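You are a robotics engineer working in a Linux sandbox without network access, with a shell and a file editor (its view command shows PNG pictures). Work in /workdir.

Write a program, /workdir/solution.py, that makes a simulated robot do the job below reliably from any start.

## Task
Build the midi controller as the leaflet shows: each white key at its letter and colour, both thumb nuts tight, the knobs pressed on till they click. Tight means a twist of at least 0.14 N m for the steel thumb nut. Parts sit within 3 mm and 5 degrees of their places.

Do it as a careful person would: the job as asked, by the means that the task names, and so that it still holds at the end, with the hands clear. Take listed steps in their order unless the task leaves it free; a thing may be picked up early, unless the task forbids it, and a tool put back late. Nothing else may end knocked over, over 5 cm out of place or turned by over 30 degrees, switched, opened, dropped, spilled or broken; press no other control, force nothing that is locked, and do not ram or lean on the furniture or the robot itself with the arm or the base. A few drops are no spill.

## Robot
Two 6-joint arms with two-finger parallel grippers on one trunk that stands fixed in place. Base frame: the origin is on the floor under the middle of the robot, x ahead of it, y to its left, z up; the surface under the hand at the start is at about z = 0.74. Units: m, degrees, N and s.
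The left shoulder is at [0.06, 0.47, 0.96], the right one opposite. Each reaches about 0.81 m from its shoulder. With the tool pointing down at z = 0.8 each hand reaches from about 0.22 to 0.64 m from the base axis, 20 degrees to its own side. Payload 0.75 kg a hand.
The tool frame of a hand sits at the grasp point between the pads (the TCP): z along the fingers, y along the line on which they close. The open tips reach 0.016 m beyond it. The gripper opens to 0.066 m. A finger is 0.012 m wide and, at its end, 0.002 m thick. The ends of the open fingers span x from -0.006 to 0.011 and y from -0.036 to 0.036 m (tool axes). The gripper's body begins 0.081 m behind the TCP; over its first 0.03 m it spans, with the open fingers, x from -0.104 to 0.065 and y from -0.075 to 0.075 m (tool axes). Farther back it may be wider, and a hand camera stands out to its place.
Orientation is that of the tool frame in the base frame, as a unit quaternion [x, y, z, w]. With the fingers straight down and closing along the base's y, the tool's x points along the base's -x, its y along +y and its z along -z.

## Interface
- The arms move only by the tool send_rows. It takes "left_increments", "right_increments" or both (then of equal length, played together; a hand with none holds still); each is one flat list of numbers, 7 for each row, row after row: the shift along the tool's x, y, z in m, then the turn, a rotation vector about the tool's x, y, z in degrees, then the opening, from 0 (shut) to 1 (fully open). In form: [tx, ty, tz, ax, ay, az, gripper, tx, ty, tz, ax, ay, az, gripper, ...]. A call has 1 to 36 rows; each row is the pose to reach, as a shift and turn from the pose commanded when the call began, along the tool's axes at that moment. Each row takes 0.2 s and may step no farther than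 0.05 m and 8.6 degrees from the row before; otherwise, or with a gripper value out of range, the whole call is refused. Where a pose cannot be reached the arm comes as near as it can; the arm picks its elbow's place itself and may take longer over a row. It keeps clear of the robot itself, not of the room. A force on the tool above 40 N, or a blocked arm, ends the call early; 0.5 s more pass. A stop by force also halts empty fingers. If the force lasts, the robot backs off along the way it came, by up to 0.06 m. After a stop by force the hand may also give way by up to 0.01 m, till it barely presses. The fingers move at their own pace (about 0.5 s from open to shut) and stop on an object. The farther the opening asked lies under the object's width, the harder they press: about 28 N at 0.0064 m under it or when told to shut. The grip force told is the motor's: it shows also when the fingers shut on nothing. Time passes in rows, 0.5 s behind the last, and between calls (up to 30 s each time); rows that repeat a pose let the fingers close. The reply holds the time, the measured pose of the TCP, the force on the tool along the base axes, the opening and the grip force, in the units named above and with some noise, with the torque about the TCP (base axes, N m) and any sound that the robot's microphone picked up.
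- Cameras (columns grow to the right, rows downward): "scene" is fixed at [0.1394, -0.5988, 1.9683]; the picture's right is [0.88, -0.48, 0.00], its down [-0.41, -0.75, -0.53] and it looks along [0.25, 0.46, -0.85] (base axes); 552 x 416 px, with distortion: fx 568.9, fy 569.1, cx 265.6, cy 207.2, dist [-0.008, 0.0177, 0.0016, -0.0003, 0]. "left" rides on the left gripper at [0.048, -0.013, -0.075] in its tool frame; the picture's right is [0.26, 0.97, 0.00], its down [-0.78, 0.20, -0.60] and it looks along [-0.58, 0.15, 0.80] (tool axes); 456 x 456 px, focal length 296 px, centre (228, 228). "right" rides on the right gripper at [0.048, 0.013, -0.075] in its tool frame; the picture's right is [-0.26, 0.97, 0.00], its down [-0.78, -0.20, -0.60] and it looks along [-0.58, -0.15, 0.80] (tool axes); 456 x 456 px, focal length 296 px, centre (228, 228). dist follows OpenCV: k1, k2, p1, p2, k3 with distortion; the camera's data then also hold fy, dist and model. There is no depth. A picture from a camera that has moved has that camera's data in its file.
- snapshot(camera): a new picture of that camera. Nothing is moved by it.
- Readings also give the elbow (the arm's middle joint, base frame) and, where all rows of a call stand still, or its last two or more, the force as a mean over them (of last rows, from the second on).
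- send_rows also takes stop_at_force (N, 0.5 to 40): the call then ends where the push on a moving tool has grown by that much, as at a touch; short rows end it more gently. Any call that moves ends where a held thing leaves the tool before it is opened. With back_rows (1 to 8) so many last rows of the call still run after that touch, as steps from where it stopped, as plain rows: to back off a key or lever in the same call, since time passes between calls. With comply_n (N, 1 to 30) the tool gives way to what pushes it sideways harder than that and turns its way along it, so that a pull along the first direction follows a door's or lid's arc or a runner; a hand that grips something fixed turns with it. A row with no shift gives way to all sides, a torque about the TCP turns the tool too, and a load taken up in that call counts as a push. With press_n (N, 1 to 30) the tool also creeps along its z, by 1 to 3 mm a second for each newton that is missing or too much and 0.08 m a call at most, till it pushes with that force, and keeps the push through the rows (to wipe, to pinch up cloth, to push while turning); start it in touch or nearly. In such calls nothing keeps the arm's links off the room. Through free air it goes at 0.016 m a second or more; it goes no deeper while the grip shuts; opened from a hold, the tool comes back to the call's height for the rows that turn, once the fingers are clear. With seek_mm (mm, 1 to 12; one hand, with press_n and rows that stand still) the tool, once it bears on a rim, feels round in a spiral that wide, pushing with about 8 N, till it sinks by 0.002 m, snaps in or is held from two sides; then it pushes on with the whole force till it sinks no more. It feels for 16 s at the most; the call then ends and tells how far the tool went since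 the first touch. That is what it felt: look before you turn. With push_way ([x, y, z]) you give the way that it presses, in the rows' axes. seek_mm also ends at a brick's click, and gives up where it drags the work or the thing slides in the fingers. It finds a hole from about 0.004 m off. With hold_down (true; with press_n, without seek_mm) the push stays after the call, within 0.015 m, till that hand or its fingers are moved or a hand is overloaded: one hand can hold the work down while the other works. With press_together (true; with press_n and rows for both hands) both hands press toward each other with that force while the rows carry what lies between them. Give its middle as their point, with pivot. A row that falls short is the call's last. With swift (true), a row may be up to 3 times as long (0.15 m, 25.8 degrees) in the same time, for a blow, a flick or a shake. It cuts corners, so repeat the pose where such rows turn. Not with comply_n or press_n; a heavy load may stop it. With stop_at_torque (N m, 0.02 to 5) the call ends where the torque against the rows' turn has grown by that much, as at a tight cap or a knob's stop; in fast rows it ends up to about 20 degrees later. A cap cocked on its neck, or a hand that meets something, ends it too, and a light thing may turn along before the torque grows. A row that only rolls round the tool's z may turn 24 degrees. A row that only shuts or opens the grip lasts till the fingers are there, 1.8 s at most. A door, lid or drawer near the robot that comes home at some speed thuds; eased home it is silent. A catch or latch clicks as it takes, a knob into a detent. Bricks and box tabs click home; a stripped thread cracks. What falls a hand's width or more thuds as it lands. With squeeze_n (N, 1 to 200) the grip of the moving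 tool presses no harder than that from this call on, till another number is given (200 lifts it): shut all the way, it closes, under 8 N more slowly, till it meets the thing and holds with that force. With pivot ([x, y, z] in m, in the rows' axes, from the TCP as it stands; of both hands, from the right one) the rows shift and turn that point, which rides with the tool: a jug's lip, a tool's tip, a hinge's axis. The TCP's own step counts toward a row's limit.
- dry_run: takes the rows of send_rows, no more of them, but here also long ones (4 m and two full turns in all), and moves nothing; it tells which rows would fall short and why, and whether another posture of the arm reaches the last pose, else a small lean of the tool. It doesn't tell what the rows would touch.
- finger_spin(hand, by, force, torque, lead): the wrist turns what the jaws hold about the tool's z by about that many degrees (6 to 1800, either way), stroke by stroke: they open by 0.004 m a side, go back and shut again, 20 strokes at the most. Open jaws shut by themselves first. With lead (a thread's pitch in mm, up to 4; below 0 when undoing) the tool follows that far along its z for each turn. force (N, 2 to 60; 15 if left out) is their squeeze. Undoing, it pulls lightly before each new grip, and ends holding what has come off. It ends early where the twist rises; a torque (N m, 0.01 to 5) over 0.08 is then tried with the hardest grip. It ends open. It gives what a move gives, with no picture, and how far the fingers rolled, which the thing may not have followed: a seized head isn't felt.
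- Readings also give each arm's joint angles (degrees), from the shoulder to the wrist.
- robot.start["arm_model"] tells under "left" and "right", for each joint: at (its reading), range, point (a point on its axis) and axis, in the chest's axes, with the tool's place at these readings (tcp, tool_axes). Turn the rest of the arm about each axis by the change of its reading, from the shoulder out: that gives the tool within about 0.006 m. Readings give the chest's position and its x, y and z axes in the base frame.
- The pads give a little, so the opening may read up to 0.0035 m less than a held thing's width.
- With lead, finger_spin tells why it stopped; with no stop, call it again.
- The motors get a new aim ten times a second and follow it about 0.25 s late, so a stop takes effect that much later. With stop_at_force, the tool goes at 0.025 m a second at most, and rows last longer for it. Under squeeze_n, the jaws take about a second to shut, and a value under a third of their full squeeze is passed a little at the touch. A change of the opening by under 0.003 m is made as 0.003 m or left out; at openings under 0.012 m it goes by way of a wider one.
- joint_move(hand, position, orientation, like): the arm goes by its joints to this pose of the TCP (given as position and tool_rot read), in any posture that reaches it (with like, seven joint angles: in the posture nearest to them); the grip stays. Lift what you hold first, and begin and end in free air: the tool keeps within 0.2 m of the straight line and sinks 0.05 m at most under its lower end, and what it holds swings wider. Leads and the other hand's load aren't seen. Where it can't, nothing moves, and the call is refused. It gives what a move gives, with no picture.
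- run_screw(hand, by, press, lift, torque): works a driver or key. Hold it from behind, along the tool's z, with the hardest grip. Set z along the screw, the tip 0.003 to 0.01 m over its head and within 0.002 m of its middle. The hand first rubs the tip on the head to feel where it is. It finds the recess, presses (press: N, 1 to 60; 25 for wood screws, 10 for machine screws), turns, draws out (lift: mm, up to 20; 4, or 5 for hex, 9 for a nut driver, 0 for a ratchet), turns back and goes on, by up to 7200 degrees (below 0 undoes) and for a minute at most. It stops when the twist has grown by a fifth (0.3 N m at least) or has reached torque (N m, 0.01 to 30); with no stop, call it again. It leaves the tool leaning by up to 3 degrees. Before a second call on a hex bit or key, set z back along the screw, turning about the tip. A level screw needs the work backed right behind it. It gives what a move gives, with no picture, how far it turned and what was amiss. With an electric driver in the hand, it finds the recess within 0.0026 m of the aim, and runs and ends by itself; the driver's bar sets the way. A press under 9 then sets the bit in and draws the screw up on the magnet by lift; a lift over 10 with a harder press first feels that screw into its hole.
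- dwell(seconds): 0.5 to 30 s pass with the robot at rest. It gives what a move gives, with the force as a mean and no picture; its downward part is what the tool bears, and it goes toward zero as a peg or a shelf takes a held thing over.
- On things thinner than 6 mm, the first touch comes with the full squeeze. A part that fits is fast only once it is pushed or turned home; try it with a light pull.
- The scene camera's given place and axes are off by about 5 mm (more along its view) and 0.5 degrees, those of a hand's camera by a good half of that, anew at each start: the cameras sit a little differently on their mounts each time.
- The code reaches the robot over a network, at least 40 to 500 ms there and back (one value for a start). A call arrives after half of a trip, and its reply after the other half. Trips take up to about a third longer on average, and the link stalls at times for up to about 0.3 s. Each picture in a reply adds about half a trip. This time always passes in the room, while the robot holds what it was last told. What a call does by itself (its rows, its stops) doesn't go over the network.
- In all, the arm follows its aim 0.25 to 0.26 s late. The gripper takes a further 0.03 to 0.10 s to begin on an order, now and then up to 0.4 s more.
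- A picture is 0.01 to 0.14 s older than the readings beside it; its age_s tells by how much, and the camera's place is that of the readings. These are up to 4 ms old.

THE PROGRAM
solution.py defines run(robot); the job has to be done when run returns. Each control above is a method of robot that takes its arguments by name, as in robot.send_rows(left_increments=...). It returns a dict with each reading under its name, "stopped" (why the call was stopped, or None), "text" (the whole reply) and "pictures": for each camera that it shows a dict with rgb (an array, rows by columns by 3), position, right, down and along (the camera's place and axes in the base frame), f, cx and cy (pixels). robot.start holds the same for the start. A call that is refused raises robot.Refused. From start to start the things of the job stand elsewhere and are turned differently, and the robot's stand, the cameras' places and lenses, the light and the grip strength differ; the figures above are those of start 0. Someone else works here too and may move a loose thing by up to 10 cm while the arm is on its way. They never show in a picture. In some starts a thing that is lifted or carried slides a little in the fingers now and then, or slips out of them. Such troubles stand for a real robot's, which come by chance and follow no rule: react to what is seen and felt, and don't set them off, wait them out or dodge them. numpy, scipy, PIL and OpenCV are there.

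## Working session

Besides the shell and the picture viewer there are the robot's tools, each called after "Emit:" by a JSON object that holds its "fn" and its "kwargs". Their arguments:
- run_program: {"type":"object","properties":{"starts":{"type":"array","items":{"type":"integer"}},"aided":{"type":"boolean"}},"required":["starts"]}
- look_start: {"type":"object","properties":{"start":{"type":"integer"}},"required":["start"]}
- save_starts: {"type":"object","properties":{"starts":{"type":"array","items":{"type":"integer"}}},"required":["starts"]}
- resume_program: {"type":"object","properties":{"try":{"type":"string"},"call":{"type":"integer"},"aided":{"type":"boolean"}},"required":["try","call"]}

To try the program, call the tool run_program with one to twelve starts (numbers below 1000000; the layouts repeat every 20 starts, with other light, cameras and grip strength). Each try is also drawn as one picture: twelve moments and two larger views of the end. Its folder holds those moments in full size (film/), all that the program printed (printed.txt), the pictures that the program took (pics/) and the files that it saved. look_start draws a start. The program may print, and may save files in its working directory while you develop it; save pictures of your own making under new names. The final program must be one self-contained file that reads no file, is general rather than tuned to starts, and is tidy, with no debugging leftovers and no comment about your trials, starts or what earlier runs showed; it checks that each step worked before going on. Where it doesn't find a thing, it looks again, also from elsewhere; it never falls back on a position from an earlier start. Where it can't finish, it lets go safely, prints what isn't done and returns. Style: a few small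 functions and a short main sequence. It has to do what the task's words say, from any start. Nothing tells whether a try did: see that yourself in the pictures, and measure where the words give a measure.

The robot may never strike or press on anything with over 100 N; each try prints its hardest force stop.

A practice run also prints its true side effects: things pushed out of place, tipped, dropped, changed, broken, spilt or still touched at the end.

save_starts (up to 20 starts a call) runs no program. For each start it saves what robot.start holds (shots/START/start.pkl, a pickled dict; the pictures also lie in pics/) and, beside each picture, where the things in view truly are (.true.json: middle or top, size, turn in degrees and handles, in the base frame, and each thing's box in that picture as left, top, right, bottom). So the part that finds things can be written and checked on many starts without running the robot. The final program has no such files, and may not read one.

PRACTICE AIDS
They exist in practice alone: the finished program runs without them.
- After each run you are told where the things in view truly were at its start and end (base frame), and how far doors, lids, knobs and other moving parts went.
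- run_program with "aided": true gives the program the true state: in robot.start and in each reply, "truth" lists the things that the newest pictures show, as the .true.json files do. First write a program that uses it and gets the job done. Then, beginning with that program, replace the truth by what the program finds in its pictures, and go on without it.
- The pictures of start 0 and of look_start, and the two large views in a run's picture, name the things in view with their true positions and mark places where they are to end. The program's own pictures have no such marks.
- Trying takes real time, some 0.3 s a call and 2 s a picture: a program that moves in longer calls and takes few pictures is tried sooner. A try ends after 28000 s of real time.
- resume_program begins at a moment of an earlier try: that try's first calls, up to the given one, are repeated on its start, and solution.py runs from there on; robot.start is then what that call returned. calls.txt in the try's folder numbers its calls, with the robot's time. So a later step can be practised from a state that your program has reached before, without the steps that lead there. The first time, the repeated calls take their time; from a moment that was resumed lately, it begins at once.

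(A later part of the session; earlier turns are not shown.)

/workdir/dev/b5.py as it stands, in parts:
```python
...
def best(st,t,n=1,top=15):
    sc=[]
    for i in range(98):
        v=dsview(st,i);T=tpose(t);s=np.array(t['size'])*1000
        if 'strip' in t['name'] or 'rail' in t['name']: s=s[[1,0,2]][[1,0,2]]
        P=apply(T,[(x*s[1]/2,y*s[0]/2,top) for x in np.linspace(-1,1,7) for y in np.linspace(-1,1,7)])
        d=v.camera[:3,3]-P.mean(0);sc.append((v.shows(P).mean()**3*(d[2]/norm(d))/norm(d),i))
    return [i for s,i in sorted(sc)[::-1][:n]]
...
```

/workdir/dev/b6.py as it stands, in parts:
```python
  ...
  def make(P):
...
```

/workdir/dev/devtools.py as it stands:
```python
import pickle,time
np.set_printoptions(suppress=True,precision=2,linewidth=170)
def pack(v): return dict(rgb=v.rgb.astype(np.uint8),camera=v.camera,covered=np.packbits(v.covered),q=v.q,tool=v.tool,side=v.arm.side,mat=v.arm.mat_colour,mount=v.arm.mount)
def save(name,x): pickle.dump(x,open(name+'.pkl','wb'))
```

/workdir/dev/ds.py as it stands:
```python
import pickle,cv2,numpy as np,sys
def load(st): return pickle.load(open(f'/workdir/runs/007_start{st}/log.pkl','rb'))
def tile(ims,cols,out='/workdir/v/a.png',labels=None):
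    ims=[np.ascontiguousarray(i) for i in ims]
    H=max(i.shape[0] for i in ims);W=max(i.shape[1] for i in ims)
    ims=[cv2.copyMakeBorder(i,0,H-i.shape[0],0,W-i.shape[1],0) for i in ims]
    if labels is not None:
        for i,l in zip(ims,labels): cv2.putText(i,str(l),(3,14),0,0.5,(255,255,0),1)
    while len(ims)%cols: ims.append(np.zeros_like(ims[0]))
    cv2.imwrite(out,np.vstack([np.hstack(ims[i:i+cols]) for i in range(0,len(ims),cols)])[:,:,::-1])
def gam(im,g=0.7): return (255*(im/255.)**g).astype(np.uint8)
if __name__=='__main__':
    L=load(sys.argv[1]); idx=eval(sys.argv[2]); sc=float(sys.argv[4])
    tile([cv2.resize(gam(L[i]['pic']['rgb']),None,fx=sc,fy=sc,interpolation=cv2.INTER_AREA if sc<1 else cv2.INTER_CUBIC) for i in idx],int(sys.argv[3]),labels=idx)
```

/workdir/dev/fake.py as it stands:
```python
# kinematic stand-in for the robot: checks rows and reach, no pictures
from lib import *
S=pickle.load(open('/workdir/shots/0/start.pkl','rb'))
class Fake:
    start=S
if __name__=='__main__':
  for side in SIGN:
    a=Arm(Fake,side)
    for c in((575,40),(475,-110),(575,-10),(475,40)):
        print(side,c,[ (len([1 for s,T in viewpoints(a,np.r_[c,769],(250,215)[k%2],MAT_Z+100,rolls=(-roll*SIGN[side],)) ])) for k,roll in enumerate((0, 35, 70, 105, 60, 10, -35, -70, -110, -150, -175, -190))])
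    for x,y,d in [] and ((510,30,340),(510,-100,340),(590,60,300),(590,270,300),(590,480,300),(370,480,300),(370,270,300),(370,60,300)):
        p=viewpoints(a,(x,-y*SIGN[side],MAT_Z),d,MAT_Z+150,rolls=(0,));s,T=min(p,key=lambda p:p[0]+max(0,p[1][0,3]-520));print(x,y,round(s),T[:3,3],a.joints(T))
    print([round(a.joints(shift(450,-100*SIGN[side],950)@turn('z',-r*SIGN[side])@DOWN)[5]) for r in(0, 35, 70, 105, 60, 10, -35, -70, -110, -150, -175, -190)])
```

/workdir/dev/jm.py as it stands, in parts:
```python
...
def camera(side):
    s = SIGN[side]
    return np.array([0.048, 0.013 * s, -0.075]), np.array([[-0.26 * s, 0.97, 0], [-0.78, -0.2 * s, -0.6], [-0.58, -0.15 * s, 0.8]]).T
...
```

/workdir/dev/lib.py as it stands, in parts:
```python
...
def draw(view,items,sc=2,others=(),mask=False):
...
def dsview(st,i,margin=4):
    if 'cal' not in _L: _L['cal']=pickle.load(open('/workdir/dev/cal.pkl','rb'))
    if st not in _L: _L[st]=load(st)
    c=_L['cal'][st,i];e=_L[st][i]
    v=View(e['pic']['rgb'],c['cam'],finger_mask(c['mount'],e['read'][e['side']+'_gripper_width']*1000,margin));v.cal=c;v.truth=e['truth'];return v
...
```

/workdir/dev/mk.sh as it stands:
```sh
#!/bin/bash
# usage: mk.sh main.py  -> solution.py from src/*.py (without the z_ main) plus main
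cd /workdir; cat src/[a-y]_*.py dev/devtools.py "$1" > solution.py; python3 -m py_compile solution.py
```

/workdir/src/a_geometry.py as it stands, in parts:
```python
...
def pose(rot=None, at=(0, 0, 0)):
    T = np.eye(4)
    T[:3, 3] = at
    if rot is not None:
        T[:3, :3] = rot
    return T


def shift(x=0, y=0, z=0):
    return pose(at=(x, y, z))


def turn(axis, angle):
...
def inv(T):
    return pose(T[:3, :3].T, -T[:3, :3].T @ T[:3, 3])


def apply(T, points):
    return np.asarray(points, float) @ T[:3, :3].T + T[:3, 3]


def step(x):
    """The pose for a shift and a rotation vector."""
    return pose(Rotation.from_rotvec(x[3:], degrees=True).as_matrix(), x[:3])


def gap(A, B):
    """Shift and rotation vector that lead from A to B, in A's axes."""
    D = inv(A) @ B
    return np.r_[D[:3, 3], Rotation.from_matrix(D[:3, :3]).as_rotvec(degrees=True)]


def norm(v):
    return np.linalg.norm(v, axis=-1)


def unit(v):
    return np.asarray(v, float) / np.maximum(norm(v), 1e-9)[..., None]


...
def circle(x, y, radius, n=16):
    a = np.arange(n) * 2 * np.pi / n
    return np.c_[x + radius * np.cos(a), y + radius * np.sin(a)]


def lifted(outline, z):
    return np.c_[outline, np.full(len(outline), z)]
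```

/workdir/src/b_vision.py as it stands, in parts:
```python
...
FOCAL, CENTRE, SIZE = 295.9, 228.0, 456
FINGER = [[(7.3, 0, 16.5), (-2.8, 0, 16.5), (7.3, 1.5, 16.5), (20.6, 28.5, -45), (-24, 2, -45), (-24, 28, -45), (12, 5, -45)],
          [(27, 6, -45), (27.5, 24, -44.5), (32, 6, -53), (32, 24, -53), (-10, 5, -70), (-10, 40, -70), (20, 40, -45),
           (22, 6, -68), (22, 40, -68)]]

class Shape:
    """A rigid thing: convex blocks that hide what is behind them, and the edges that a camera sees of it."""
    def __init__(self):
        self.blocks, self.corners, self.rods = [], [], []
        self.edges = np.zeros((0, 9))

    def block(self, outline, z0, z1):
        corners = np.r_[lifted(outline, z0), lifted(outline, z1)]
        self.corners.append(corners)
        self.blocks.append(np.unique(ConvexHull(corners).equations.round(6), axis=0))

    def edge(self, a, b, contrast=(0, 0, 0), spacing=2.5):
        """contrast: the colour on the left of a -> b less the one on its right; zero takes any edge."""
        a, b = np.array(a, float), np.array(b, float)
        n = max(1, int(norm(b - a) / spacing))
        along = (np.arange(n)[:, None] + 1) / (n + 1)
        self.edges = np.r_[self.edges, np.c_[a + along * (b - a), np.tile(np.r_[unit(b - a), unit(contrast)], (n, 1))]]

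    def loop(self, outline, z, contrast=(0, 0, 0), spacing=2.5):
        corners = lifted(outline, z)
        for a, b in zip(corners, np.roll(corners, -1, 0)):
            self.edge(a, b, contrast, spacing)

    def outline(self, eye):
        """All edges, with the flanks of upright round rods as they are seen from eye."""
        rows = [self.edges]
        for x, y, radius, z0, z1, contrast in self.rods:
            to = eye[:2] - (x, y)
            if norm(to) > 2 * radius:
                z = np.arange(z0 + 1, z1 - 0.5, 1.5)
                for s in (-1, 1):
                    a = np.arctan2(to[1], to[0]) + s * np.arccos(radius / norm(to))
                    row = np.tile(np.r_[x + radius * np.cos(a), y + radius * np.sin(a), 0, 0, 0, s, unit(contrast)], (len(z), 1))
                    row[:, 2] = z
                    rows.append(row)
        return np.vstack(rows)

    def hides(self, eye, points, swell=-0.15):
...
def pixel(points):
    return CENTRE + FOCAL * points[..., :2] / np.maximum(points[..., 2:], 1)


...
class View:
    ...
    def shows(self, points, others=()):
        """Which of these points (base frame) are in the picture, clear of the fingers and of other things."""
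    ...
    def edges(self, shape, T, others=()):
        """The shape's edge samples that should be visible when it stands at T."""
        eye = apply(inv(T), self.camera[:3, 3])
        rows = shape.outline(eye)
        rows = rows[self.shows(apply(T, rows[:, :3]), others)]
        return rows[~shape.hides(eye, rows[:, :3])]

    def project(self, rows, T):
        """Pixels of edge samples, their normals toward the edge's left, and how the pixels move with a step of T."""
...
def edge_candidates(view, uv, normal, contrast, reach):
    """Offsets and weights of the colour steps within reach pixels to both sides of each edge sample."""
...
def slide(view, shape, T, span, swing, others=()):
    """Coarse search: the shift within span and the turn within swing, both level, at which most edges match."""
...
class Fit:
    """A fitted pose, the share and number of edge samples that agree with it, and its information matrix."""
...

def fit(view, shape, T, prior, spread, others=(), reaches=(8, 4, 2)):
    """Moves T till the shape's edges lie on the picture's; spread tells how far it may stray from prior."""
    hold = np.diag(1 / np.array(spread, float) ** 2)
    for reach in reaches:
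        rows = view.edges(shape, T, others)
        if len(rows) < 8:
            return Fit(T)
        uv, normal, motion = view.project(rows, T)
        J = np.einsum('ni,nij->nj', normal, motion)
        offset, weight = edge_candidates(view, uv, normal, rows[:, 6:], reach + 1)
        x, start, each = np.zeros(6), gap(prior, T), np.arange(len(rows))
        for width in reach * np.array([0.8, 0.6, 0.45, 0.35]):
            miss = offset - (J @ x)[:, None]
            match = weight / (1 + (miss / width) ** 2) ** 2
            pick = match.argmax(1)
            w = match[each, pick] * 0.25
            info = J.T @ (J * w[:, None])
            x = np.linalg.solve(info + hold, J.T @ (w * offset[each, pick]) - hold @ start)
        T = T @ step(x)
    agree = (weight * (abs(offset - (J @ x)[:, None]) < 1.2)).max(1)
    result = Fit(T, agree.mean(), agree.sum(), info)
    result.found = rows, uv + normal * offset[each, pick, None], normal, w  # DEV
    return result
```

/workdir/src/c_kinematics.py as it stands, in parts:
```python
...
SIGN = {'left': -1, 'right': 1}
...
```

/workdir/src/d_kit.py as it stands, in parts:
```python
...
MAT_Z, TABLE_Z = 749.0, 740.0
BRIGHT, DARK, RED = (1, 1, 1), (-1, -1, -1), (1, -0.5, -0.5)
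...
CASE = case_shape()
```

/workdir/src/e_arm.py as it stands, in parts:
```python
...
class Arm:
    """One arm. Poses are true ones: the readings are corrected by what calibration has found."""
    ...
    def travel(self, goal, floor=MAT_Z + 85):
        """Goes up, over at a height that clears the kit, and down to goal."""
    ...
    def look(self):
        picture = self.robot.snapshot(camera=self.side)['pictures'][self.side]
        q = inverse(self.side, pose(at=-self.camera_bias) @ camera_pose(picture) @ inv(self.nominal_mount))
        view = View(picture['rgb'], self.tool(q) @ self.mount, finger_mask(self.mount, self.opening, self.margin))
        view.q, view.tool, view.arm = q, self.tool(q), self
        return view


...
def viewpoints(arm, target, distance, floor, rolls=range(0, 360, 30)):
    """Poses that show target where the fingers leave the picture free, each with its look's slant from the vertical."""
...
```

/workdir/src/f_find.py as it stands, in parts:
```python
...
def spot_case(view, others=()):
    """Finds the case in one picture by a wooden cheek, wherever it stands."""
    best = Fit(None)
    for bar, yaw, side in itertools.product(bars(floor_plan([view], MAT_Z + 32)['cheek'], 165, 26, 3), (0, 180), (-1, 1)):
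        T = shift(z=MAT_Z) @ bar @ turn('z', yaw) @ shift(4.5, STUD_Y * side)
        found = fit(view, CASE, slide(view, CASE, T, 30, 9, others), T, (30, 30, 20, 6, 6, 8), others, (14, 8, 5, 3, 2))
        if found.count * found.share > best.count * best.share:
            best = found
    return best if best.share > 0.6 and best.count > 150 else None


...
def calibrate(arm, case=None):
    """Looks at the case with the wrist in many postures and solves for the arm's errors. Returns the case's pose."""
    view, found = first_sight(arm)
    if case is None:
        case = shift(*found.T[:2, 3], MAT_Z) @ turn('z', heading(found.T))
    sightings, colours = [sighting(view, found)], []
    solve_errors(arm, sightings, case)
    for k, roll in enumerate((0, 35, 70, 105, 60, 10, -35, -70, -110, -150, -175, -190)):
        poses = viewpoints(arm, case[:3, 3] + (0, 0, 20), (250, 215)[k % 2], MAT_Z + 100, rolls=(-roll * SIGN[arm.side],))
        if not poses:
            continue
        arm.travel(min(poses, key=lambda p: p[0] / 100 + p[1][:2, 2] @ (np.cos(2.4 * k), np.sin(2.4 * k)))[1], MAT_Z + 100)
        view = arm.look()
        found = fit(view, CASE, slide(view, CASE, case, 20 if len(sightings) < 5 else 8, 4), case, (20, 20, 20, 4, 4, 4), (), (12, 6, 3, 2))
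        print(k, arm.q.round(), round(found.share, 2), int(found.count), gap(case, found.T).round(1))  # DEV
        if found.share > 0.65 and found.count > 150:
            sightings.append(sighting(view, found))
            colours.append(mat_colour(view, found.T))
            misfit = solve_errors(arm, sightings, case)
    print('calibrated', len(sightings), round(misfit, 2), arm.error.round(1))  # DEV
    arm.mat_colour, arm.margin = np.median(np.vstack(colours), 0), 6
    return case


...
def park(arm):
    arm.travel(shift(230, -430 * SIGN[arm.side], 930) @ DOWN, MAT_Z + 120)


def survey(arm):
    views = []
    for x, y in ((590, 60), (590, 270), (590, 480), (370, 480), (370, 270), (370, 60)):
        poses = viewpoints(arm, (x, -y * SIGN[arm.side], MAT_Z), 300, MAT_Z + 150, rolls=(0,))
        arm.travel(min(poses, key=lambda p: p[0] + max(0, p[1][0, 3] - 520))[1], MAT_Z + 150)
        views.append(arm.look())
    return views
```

View /workdir/v/a.png

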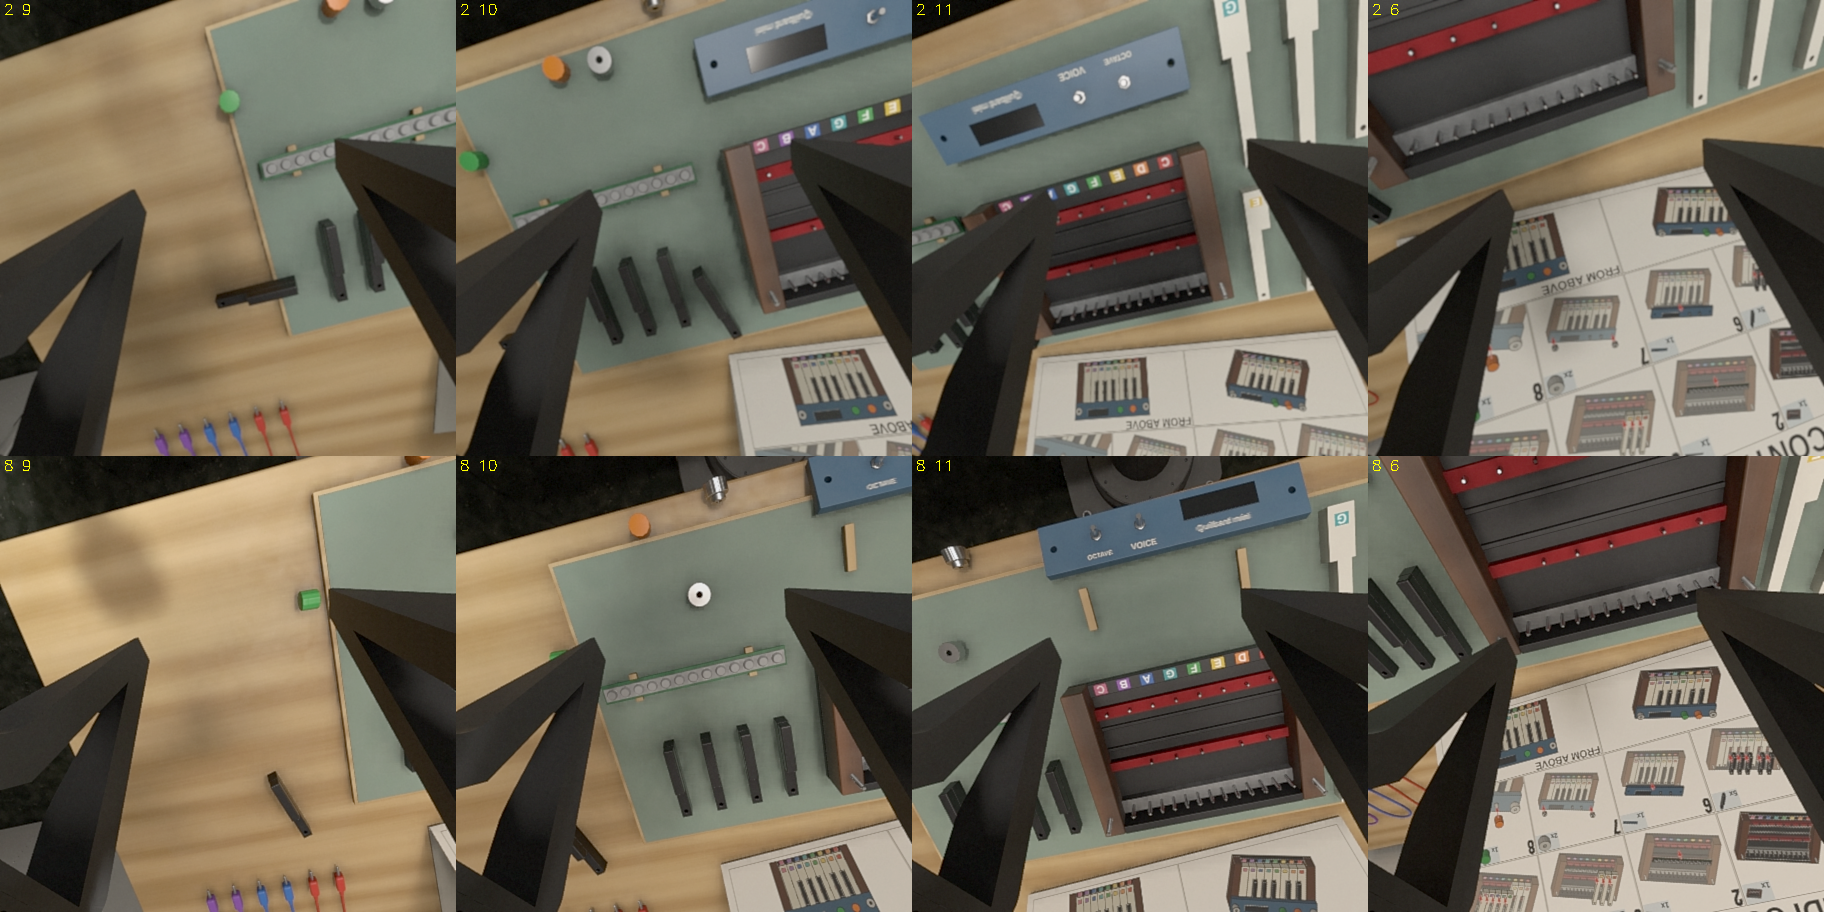

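View /workdir/v/b.png

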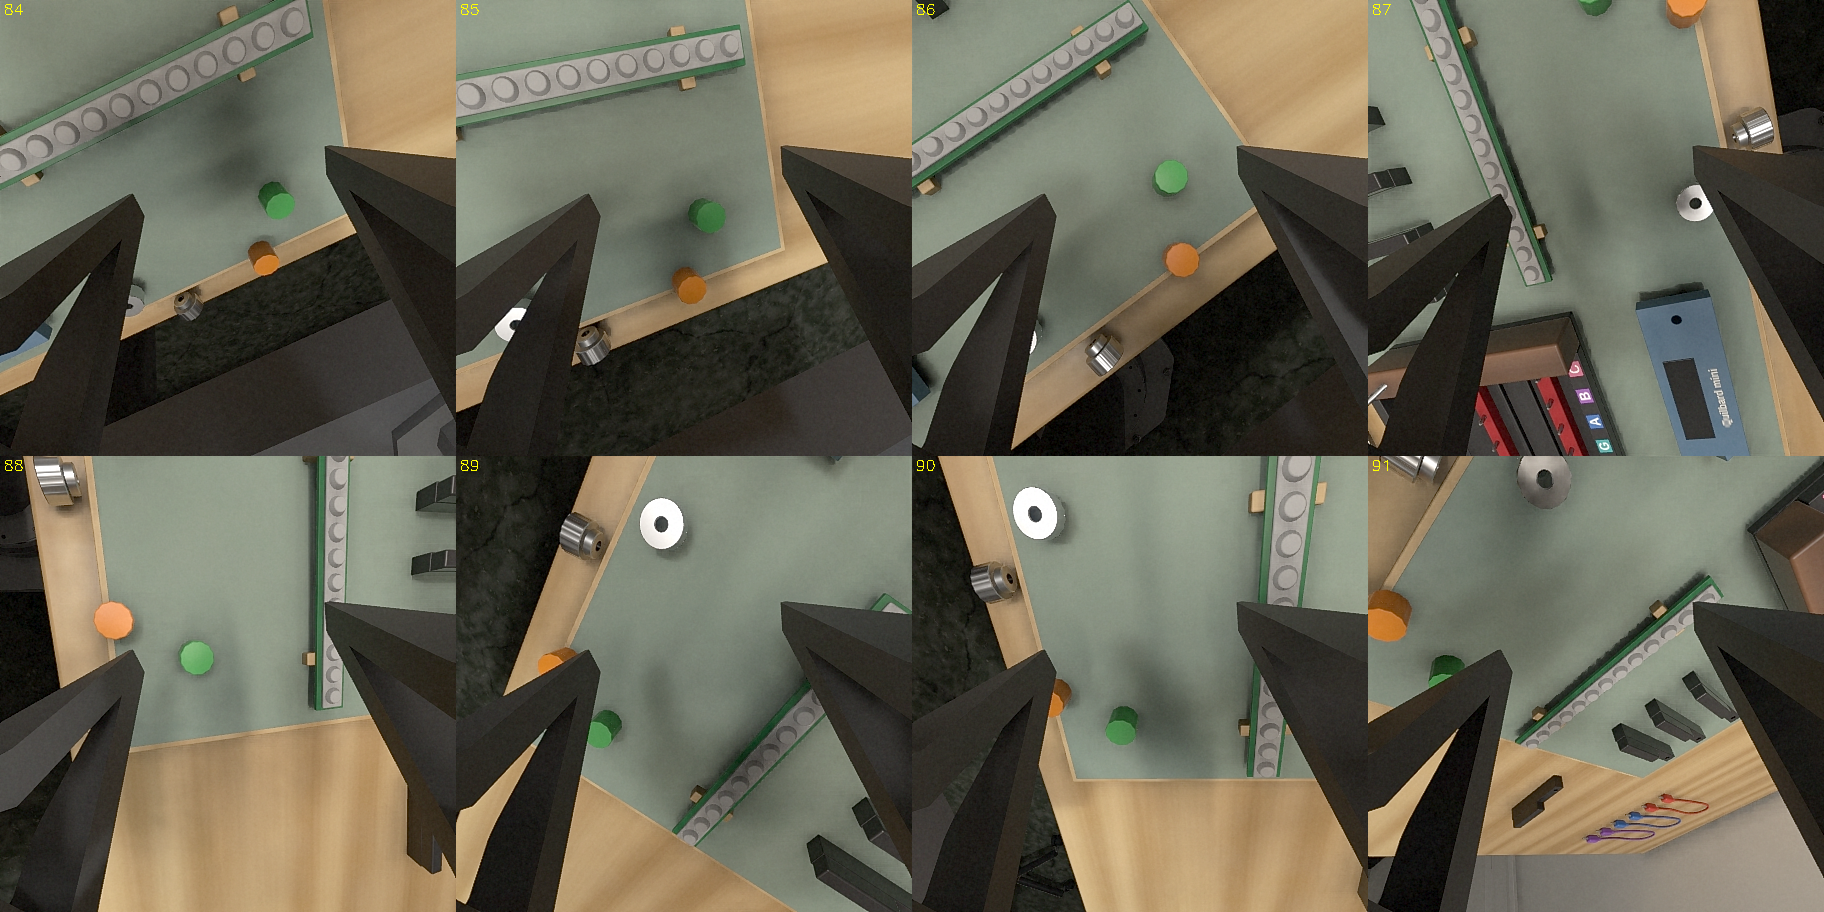

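```bash
cd /workdir/dev; cat > c2.py <<'E'
from lib import *
out=[]
def crop(st,i,u,v,r=36):
    im=gam(dsview(st,i).rgb.astype(np.uint8)); im=cv2.copyMakeBorder(im,r,r,r,r,0)
    return cv2.resize(im[v:v+2*r,u:u+2*r],None,fx=5,fy=5,interpolation=cv2.INTER_CUBIC)
for a in [(15,86,192,355),(15,87,384,130),(15,89,125,80),(15,90,83,126),(15,88,113,165),(15,88,197,201),(13,88,77,171),(13,86,313,72),(13,88,247,85),(13,86,297,292)]:
    out.append(crop(*a))
tile(out,5)
for i in (86,87,89,90): print(i,dsview(15,i).camera[:3,3],[ (t['name'],np.array(t['centre'])*1000,np.array(t['size'])*1000,t['yaw'],t.get('tilt')) for t in dsview(15,i).truth if 'nut' in t['name'] or 'knob' in t['name']])
E
python3 c2.py
```

```text
86 [ 304.66 -312.3   926.57] [('steel thumb nut', array([ 290., -234.,  757.]), array([21., 21., 16.]), 63.0, 0)]
87 [ 303.9  -275.21  930.41] [('steel thumb nut', array([ 290., -234.,  757.]), array([21., 21., 16.]), 63.0, 0)]
89 [ 333.3  -230.68  909.59] [('steel thumb nut', array([ 290., -234.,  757.]), array([21., 21., 16.]), 63.0, 0)]
90 [ 352.04 -250.32  910.85] [('steel thumb nut', array([ 290., -234.,  757.]), array([21., 21., 16.]), 63.0, 0)]
```

View /workdir/v/a.png

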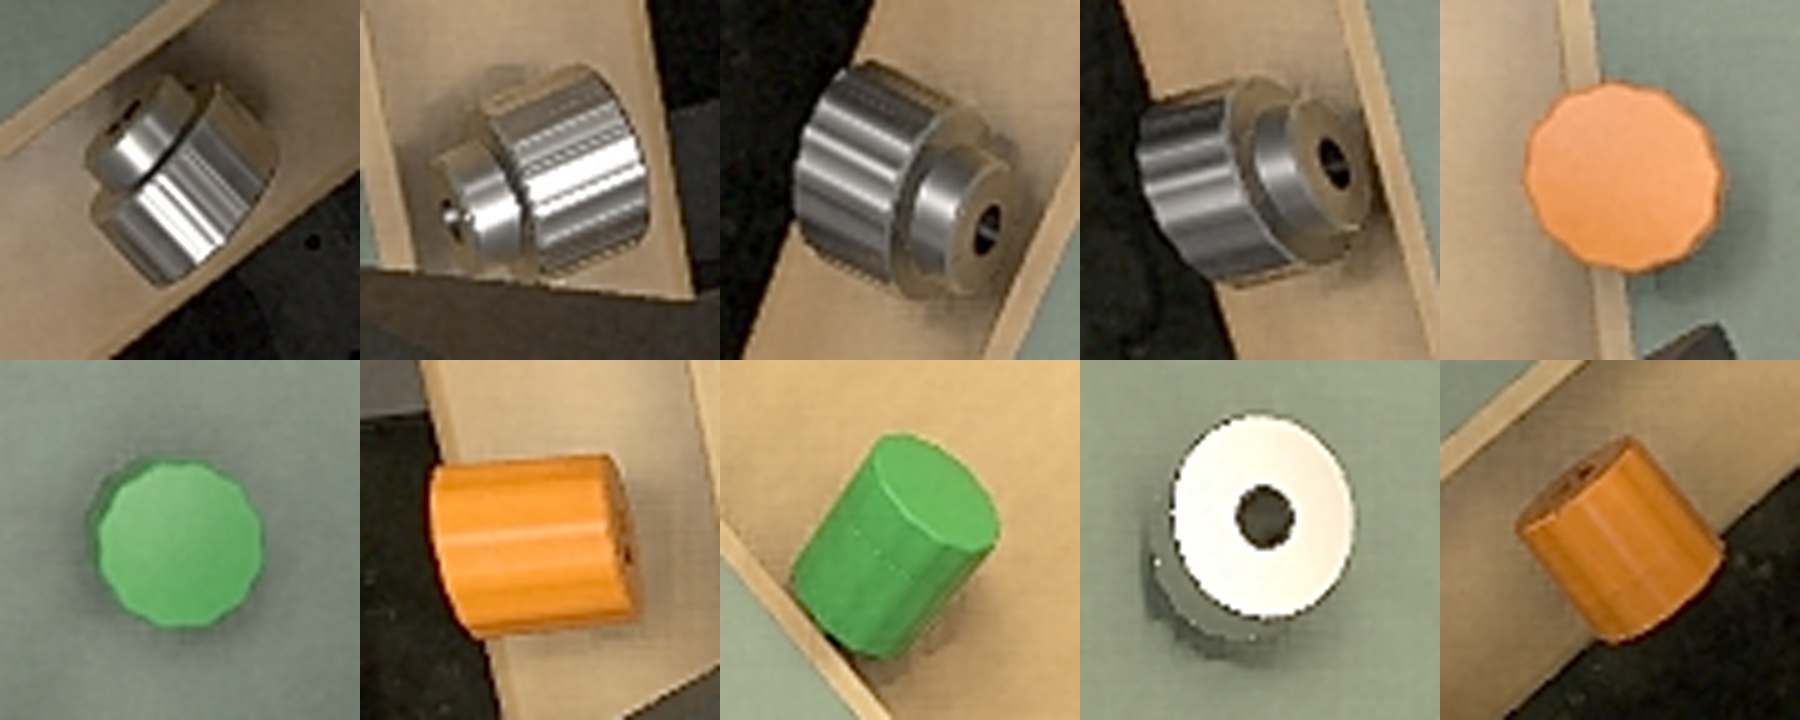

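```bash
cd /workdir; cp -r src src_v1; python3 - <<'E'
import re
s=open('src/b_vision.py').read()
s=s.replace('''          [(27, 6, -45), (27.5, 24, -44.5), (32, 6, -53), (32, 24, -53), (-10, 5, -70), (-10, 40, -70), (20, 40, -45),
           (22, 6, -68), (22, 40, -68)]]''','''          [(27, 6, -45), (27.5, 24, -44.5), (32, 6, -53), (32, 24, -53), (-30, 2, -75), (-30, 60, -75), (20, 42, -45),
           (22, 6, -68), (22, 50, -68)]]''')
s=s.replace("self.edges = np.zeros((0, 9))","self.edges = np.zeros((0, 12))")
s=s.replace('''    def edge(self, a, b, contrast=(0, 0, 0), spacing=2.5):
        """contrast: the colour on the left of a -> b less the one on its right; zero takes any edge."""''','''    def edge(self, a, b, contrast=(0, 0, 0), spacing=2.5, facing=(0, 0, 0)):
        """contrast: the colour on the left of a -> b less the one on its right; zero takes any edge.
        With facing, the edge counts only when it is seen from that side."""''')
s=s.replace("np.tile(np.r_[unit(b - a), unit(contrast)], (n, 1))","np.tile(np.r_[unit(b - a), unit(contrast), facing], (n, 1))")
s=s.replace('''    def outline(self, eye):
        """All edges, with the flanks of upright round rods as they are seen from eye."""
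        rows = [self.edges]
        for x, y, radius, z0, z1, contrast in self.rods:
''','''    def walls(self, outline, z0, z1, spacing=4):
        """The foot and the upright edges of a prism."""
        corners = lifted(outline, z0)
        for a, b in zip(corners, np.roll(corners, -1, 0)):
            self.edge(a, b, spacing=spacing, facing=np.cross(unit(b - a), (0, 0, 1)) - (0, 0, 0.25))
            if len(corners) < 10:
                self.edge(a, a + (0, 0, z1 - z0))

    def drum(self, radius, z0, z1, x=0, y=0):
        self.block(circle(x, y, radius), z0, z1)
        self.loop(circle(x, y, radius + 0.1, 24), z1)
        self.walls(circle(x, y, radius + 0.1, 24), z0, z1)
        self.rods.append((x, y, radius, z0, z1))

    def outline(self, eye):
        """Edge samples (place, direction, contrast) as they are seen from eye, with the flanks of round rods."""
        rows = [self.edges[((eye - self.edges[:, :3]) * self.edges[:, 9:]).sum(1) >= 0, :9]]
        for x, y, radius, z0, z1 in self.rods:
''')
s=s.replace("0, 0, 0, s, unit(contrast)], (len(z), 1))","0, 0, 0, s, 0, 0, 0], (len(z), 1))")
s=s.replace('''        return np.vstack(rows)
''','''        rows = np.vstack(rows)
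        ray = unit(eye - rows[:, :3])
        rows[ray[:, 2] < 0.2, 6:] = 0
        return rows[abs((ray * rows[:, 3:6]).sum(1)) < 0.93]
''')
a=s.index("def fit(view")
s=s[:a]+'''def edge_terms(view, shape, T, others, reach):
    rows = view.edges(shape, T, others)
    if not len(rows):
        return np.zeros((0, 6)), *np.zeros((2, 0, 2 * reach + 3))
    uv, normal, motion = view.project(rows, T)
    return np.einsum('ni,nij->nj', normal, motion), *edge_candidates(view, uv, normal, rows[:, 6:], reach + 1)


def fit(views, shape, T, prior, spread, others=(), reaches=(8, 4, 2)):
    """Moves T till the shape's edges lie on those of the pictures; spread tells how far it may stray from prior."""
    hold = np.diag(1 / np.array(spread, float) ** 2)
    for reach in reaches:
        J, offset, weight = map(np.vstack, zip(*[edge_terms(view, shape, T, others, reach) for view in views]))
        if len(J) < 8:
            return Fit(T)
        x, start, each = np.zeros(6), gap(prior, T), np.arange(len(J))
        for width in reach * np.array([0.8, 0.6, 0.45, 0.35]):
            miss = offset - (J @ x)[:, None]
            match = weight / (1 + (miss / width) ** 2) ** 2
            pick = match.argmax(1)
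            w = match[each, pick] * 0.25
            info = J.T @ (J * w[:, None])
            x = np.linalg.solve(info + hold, J.T @ (w * offset[each, pick]) - hold @ start)
        T = T @ step(x)
    agree = (weight * (abs(offset - (J @ x)[:, None]) < 1.2)).max(1)
    result = Fit(T, agree.mean(), agree.sum(), info)
    result.soft = w.mean() * 4  # DEV
    return result


'''
open('src/b_vision.py','w').write(s)
s=open('src/f_find.py').read()
s=s.replace("fit(view, CASE","fit([view], CASE")
open('src/f_find.py','w').write(s)
E
cd dev; cat > c3.py <<'E'
from lib import *
from scipy.optimize import minimize
def nut(R,r,h,H,hole):
    s=Shape();s.drum(R,h,H);s.drum(r,0,h);s.loop(circle(0,0,hole,12),H,DARK);s.walls(circle(0,0,hole,12),0,0)
    return s
def knob(R,H):
    s=Shape();s.drum(R,0,H);return s
def ray(v,u,w,z):
    d=v.camera[:3,:3]@np.r_[(np.array([u,w])-228)/FOCAL,1];return v.camera[:3,3]+d*(z-v.camera[2,3])/d[2]
def run(make,P,items):
    Ts=[i[1] for i in items];out=[]
    for k,(vs,T) in enumerate(items):
        S=make(*P);best=None
        for yaw in (range(0,360,30) if T[2,2]<0.5 else (0,)):
            c=apply(T,(0,0,8));T1=pose(at=c)@turn('z',yaw)@pose(at=-c)@T
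            f=fit(vs,S,slide(vs[0],S,T1,5,0.1),T1,(5,5,5,15,15,15),reaches=(6,4,2,2))
            if best is None or f.soft>best.soft: best=f
        Ts[k]=best.T
    def cost(P):
        S=make(*P);return -np.mean([fit(vs,S,T,T,(5,5,5,15,15,15),reaches=(2,2)).soft for (vs,_),T in zip(items,Ts)])
    r=minimize(cost,P,method='Nelder-Mead',options=dict(maxfev=150,initial_simplex=np.r_[[P],P+0.6*np.eye(len(P))]));print(r.x,r.fun)
    for (vs,_),T in zip(items,Ts):
        S=make(*r.x);f=fit(vs,S,T,T,(5,5,5,15,15,15),reaches=(2,2));print(f.T[:3,3],f.T[:3,2],round(f.share,2),round(f.soft,2))
        for v in vs[:2]:
            u,w=(pixel(apply(inv(v.camera),apply(f.T,(0,0,8))))*4).astype(int);im=cv2.copyMakeBorder(draw(v,[(S,f.T)],4),140,140,140,140,0);out.append(im[w:w+280,u:u+280])
    return out
V={st:[dsview(st,i) for i in range(84,92)] for st in (13,15)}
def vis(st,p): return sorted([v for v in V[st] if v.shows(p+np.array([(0,0,0),(10,0,0),(-10,0,0),(0,10,0),(0,-10,0)])).all()],key=lambda v:norm(v.camera[:3,3]-p))
def item(st,i,u,w,z,R=np.eye(4),h=8):
    p=ray(dsview(st,i),u,w,z);return vis(st,p),pose(at=p)@R@shift(z=-h)
o=run(nut,np.array([10.5,7.5,5,16,3]),[item(15,89,125,80,750.5,turn('y',90)),item(15,89,205,68,765,h=16),item(13,88,247,81,765,h=16)])
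o+=run(knob,np.array([9.5,20]),[item(15,88,197,201,769,h=20),item(15,88,113,165,769,h=20),item(13,88,77,171,750,turn('y',90),10),item(13,86,313,72,750,h=10)])
tile(o,6)
E
time python3 c3.py
```

```text
[ 9.95  6.99  4.94 16.74  3.23] -0.6281900685485649
[ 262.35 -260.85  749.68] [-0.99 -0.09 -0.08] 0.8 0.48
[ 290.09 -234.08  748.06] [ 0.03 -0.01  1.  ] 0.99 0.83
[ 395.36 -291.63  748.16] [-0.01 -0.01  1.  ] 0.87 0.57
[ 9.06 19.6 ] -0.5233337270098549
[ 312.43 -352.97  745.75] [0.05 0.   1.  ] 0.84 0.52
[ 272.46 -330.61  746.06] [ 0.01 -0.02  1.  ] 0.81 0.61
[ 308.95 -328.18  750.64] [-1.    0.01 -0.05] 0.83 0.5
[ 392.91 -415.95  740.92] [ 0.02 -0.41  0.91] 0.67 0.46
real	0m6.877s
user	0m6.667s
sys	0m0.403s
```

View /workdir/v/a.png

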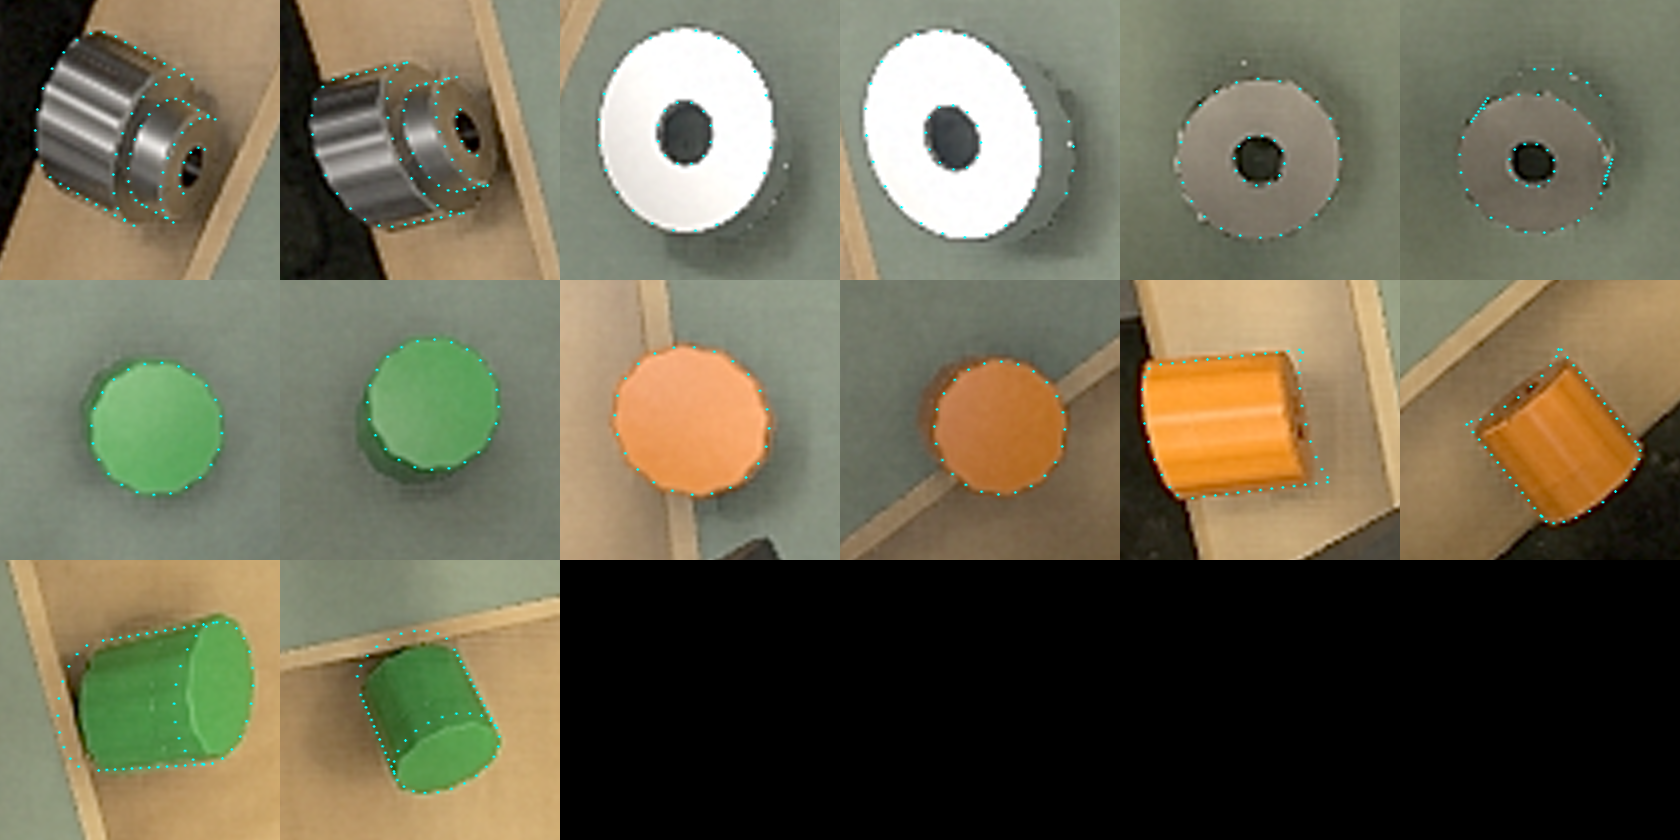

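```bash
cd /workdir/dev; python3 - <<'E'
s=open('c3.py').read()
s=s[:s.index("o=run(nut")]+'''o=run(knob,np.array([9.1,16.5]),[item(15,88,197,201,765.5,h=16.5),item(15,88,113,165,765.5,h=16.5),item(13,88,77,171,749,turn('y',90),8),item(13,86,313,72,749,turn('y',90),8)])
'''
exec(s)
E
```

```text
[ 9.   16.81] -0.5921860961692492
[ 313.03 -352.75  748.46] [ 0.02 -0.01  1.  ] 0.9 0.65
[ 272.23 -330.68  748.92] [ 0.02 -0.02  1.  ] 0.91 0.72
[ 288.58 -327.97  749.85] [ 1.   -0.02 -0.07] 0.95 0.62
[ 385.2  -416.23  753.63] [ 1.    0.01 -0.01] 0.55 0.38
```

```bash
cd /workdir; python3 - <<'E'
s=open('src/f_find.py').read()
a=s.index("def survey(arm)")
s=s[:a]+'''def survey(arm, home, offset=0):
    """Pictures of the arm's half of the table."""
    views = []
    for x, y in ((30, 20), (30, 230), (30, 440), (-110, 440), (-110, 230), (-110, 20), (-240, 20), (-240, 230), (-240, 440)):
        target = home[:3, 3] + (x + offset, -(y + 1.5 * offset) * SIGN[arm.side], 0)
        poses = viewpoints(arm, target, 280, MAT_Z + 140, rolls=(0,))
        if poses:
            arm.travel(min(poses, key=lambda p: p[0] + max(0, p[1][0, 3] - 520))[1], MAT_Z + 140)
            views.append(arm.look())
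    return views


'''
open('src/f_find.py','w').write(s)
E
cat > dev/m2.py <<'E'
def run(robot):
    arms=[Arm(robot,s) for s in('left','right')];L,R=arms
    park(R);case=None;V=[]
    import builtins;pr=builtins.print;builtins.print=lambda *a,**k:None
    for a in arms:
        case=calibrate(a,case);V+=survey(a,case);park(a)
    builtins.print=pr
    save('survey',dict(case=case,views=[pack(v) for v in V],err=[a.error for a in arms],bias=[a.camera_bias for a in arms]))
    print(len(V),[round(a.misfit,2) for a in arms])
E
sed -i 's/    arm.mat_colour, arm.margin = np.median/    arm.misfit = misfit  # DEV\n&/' src/f_find.py; dev/mk.sh dev/m2.py; cd dev; python3 - <<'E'
from fake import *
for side in SIGN:
  a=Arm(Fake,side)
  for c in((575,40),(475,-110)):
    print(side,c,[ (lambda P:(lambda p:(p[0],int(p[1][0,3])))(min(P,key=lambda p:p[0]+max(0,p[1][0,3]-520))) if P else None)(viewpoints(a,np.r_[c,749]+(x,-y*SIGN[side],0),280,MAT_Z+140,rolls=(0,))) for x, y in ((30, 20), (30, 230), (30, 440), (-110, 440), (-110, 230), (-110, 20), (-240, 20), (-240, 230), (-240, 440))])
E
```

```text
left (575, 40) [(40, 496), (30, 526), (30, 526), (0, 485), (0, 485), (10, 468), (0, 355), (0, 355), (0, 355)]
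left (475, -110) [(30, 450), (10, 499), (0, 525), (0, 385), (0, 385), (20, 374), (10, 272), (0, 255), (0, 255)]
right (575, 40) [None, (30, 526), (30, 526), (0, 485), (0, 485), (20, 422), (10, 321), (0, 355), (0, 355)]
right (475, -110) [(10, 491), (0, 525), (0, 525), (0, 385), (0, 385), (0, 385), (0, 255), (0, 255), (0, 255)]
```

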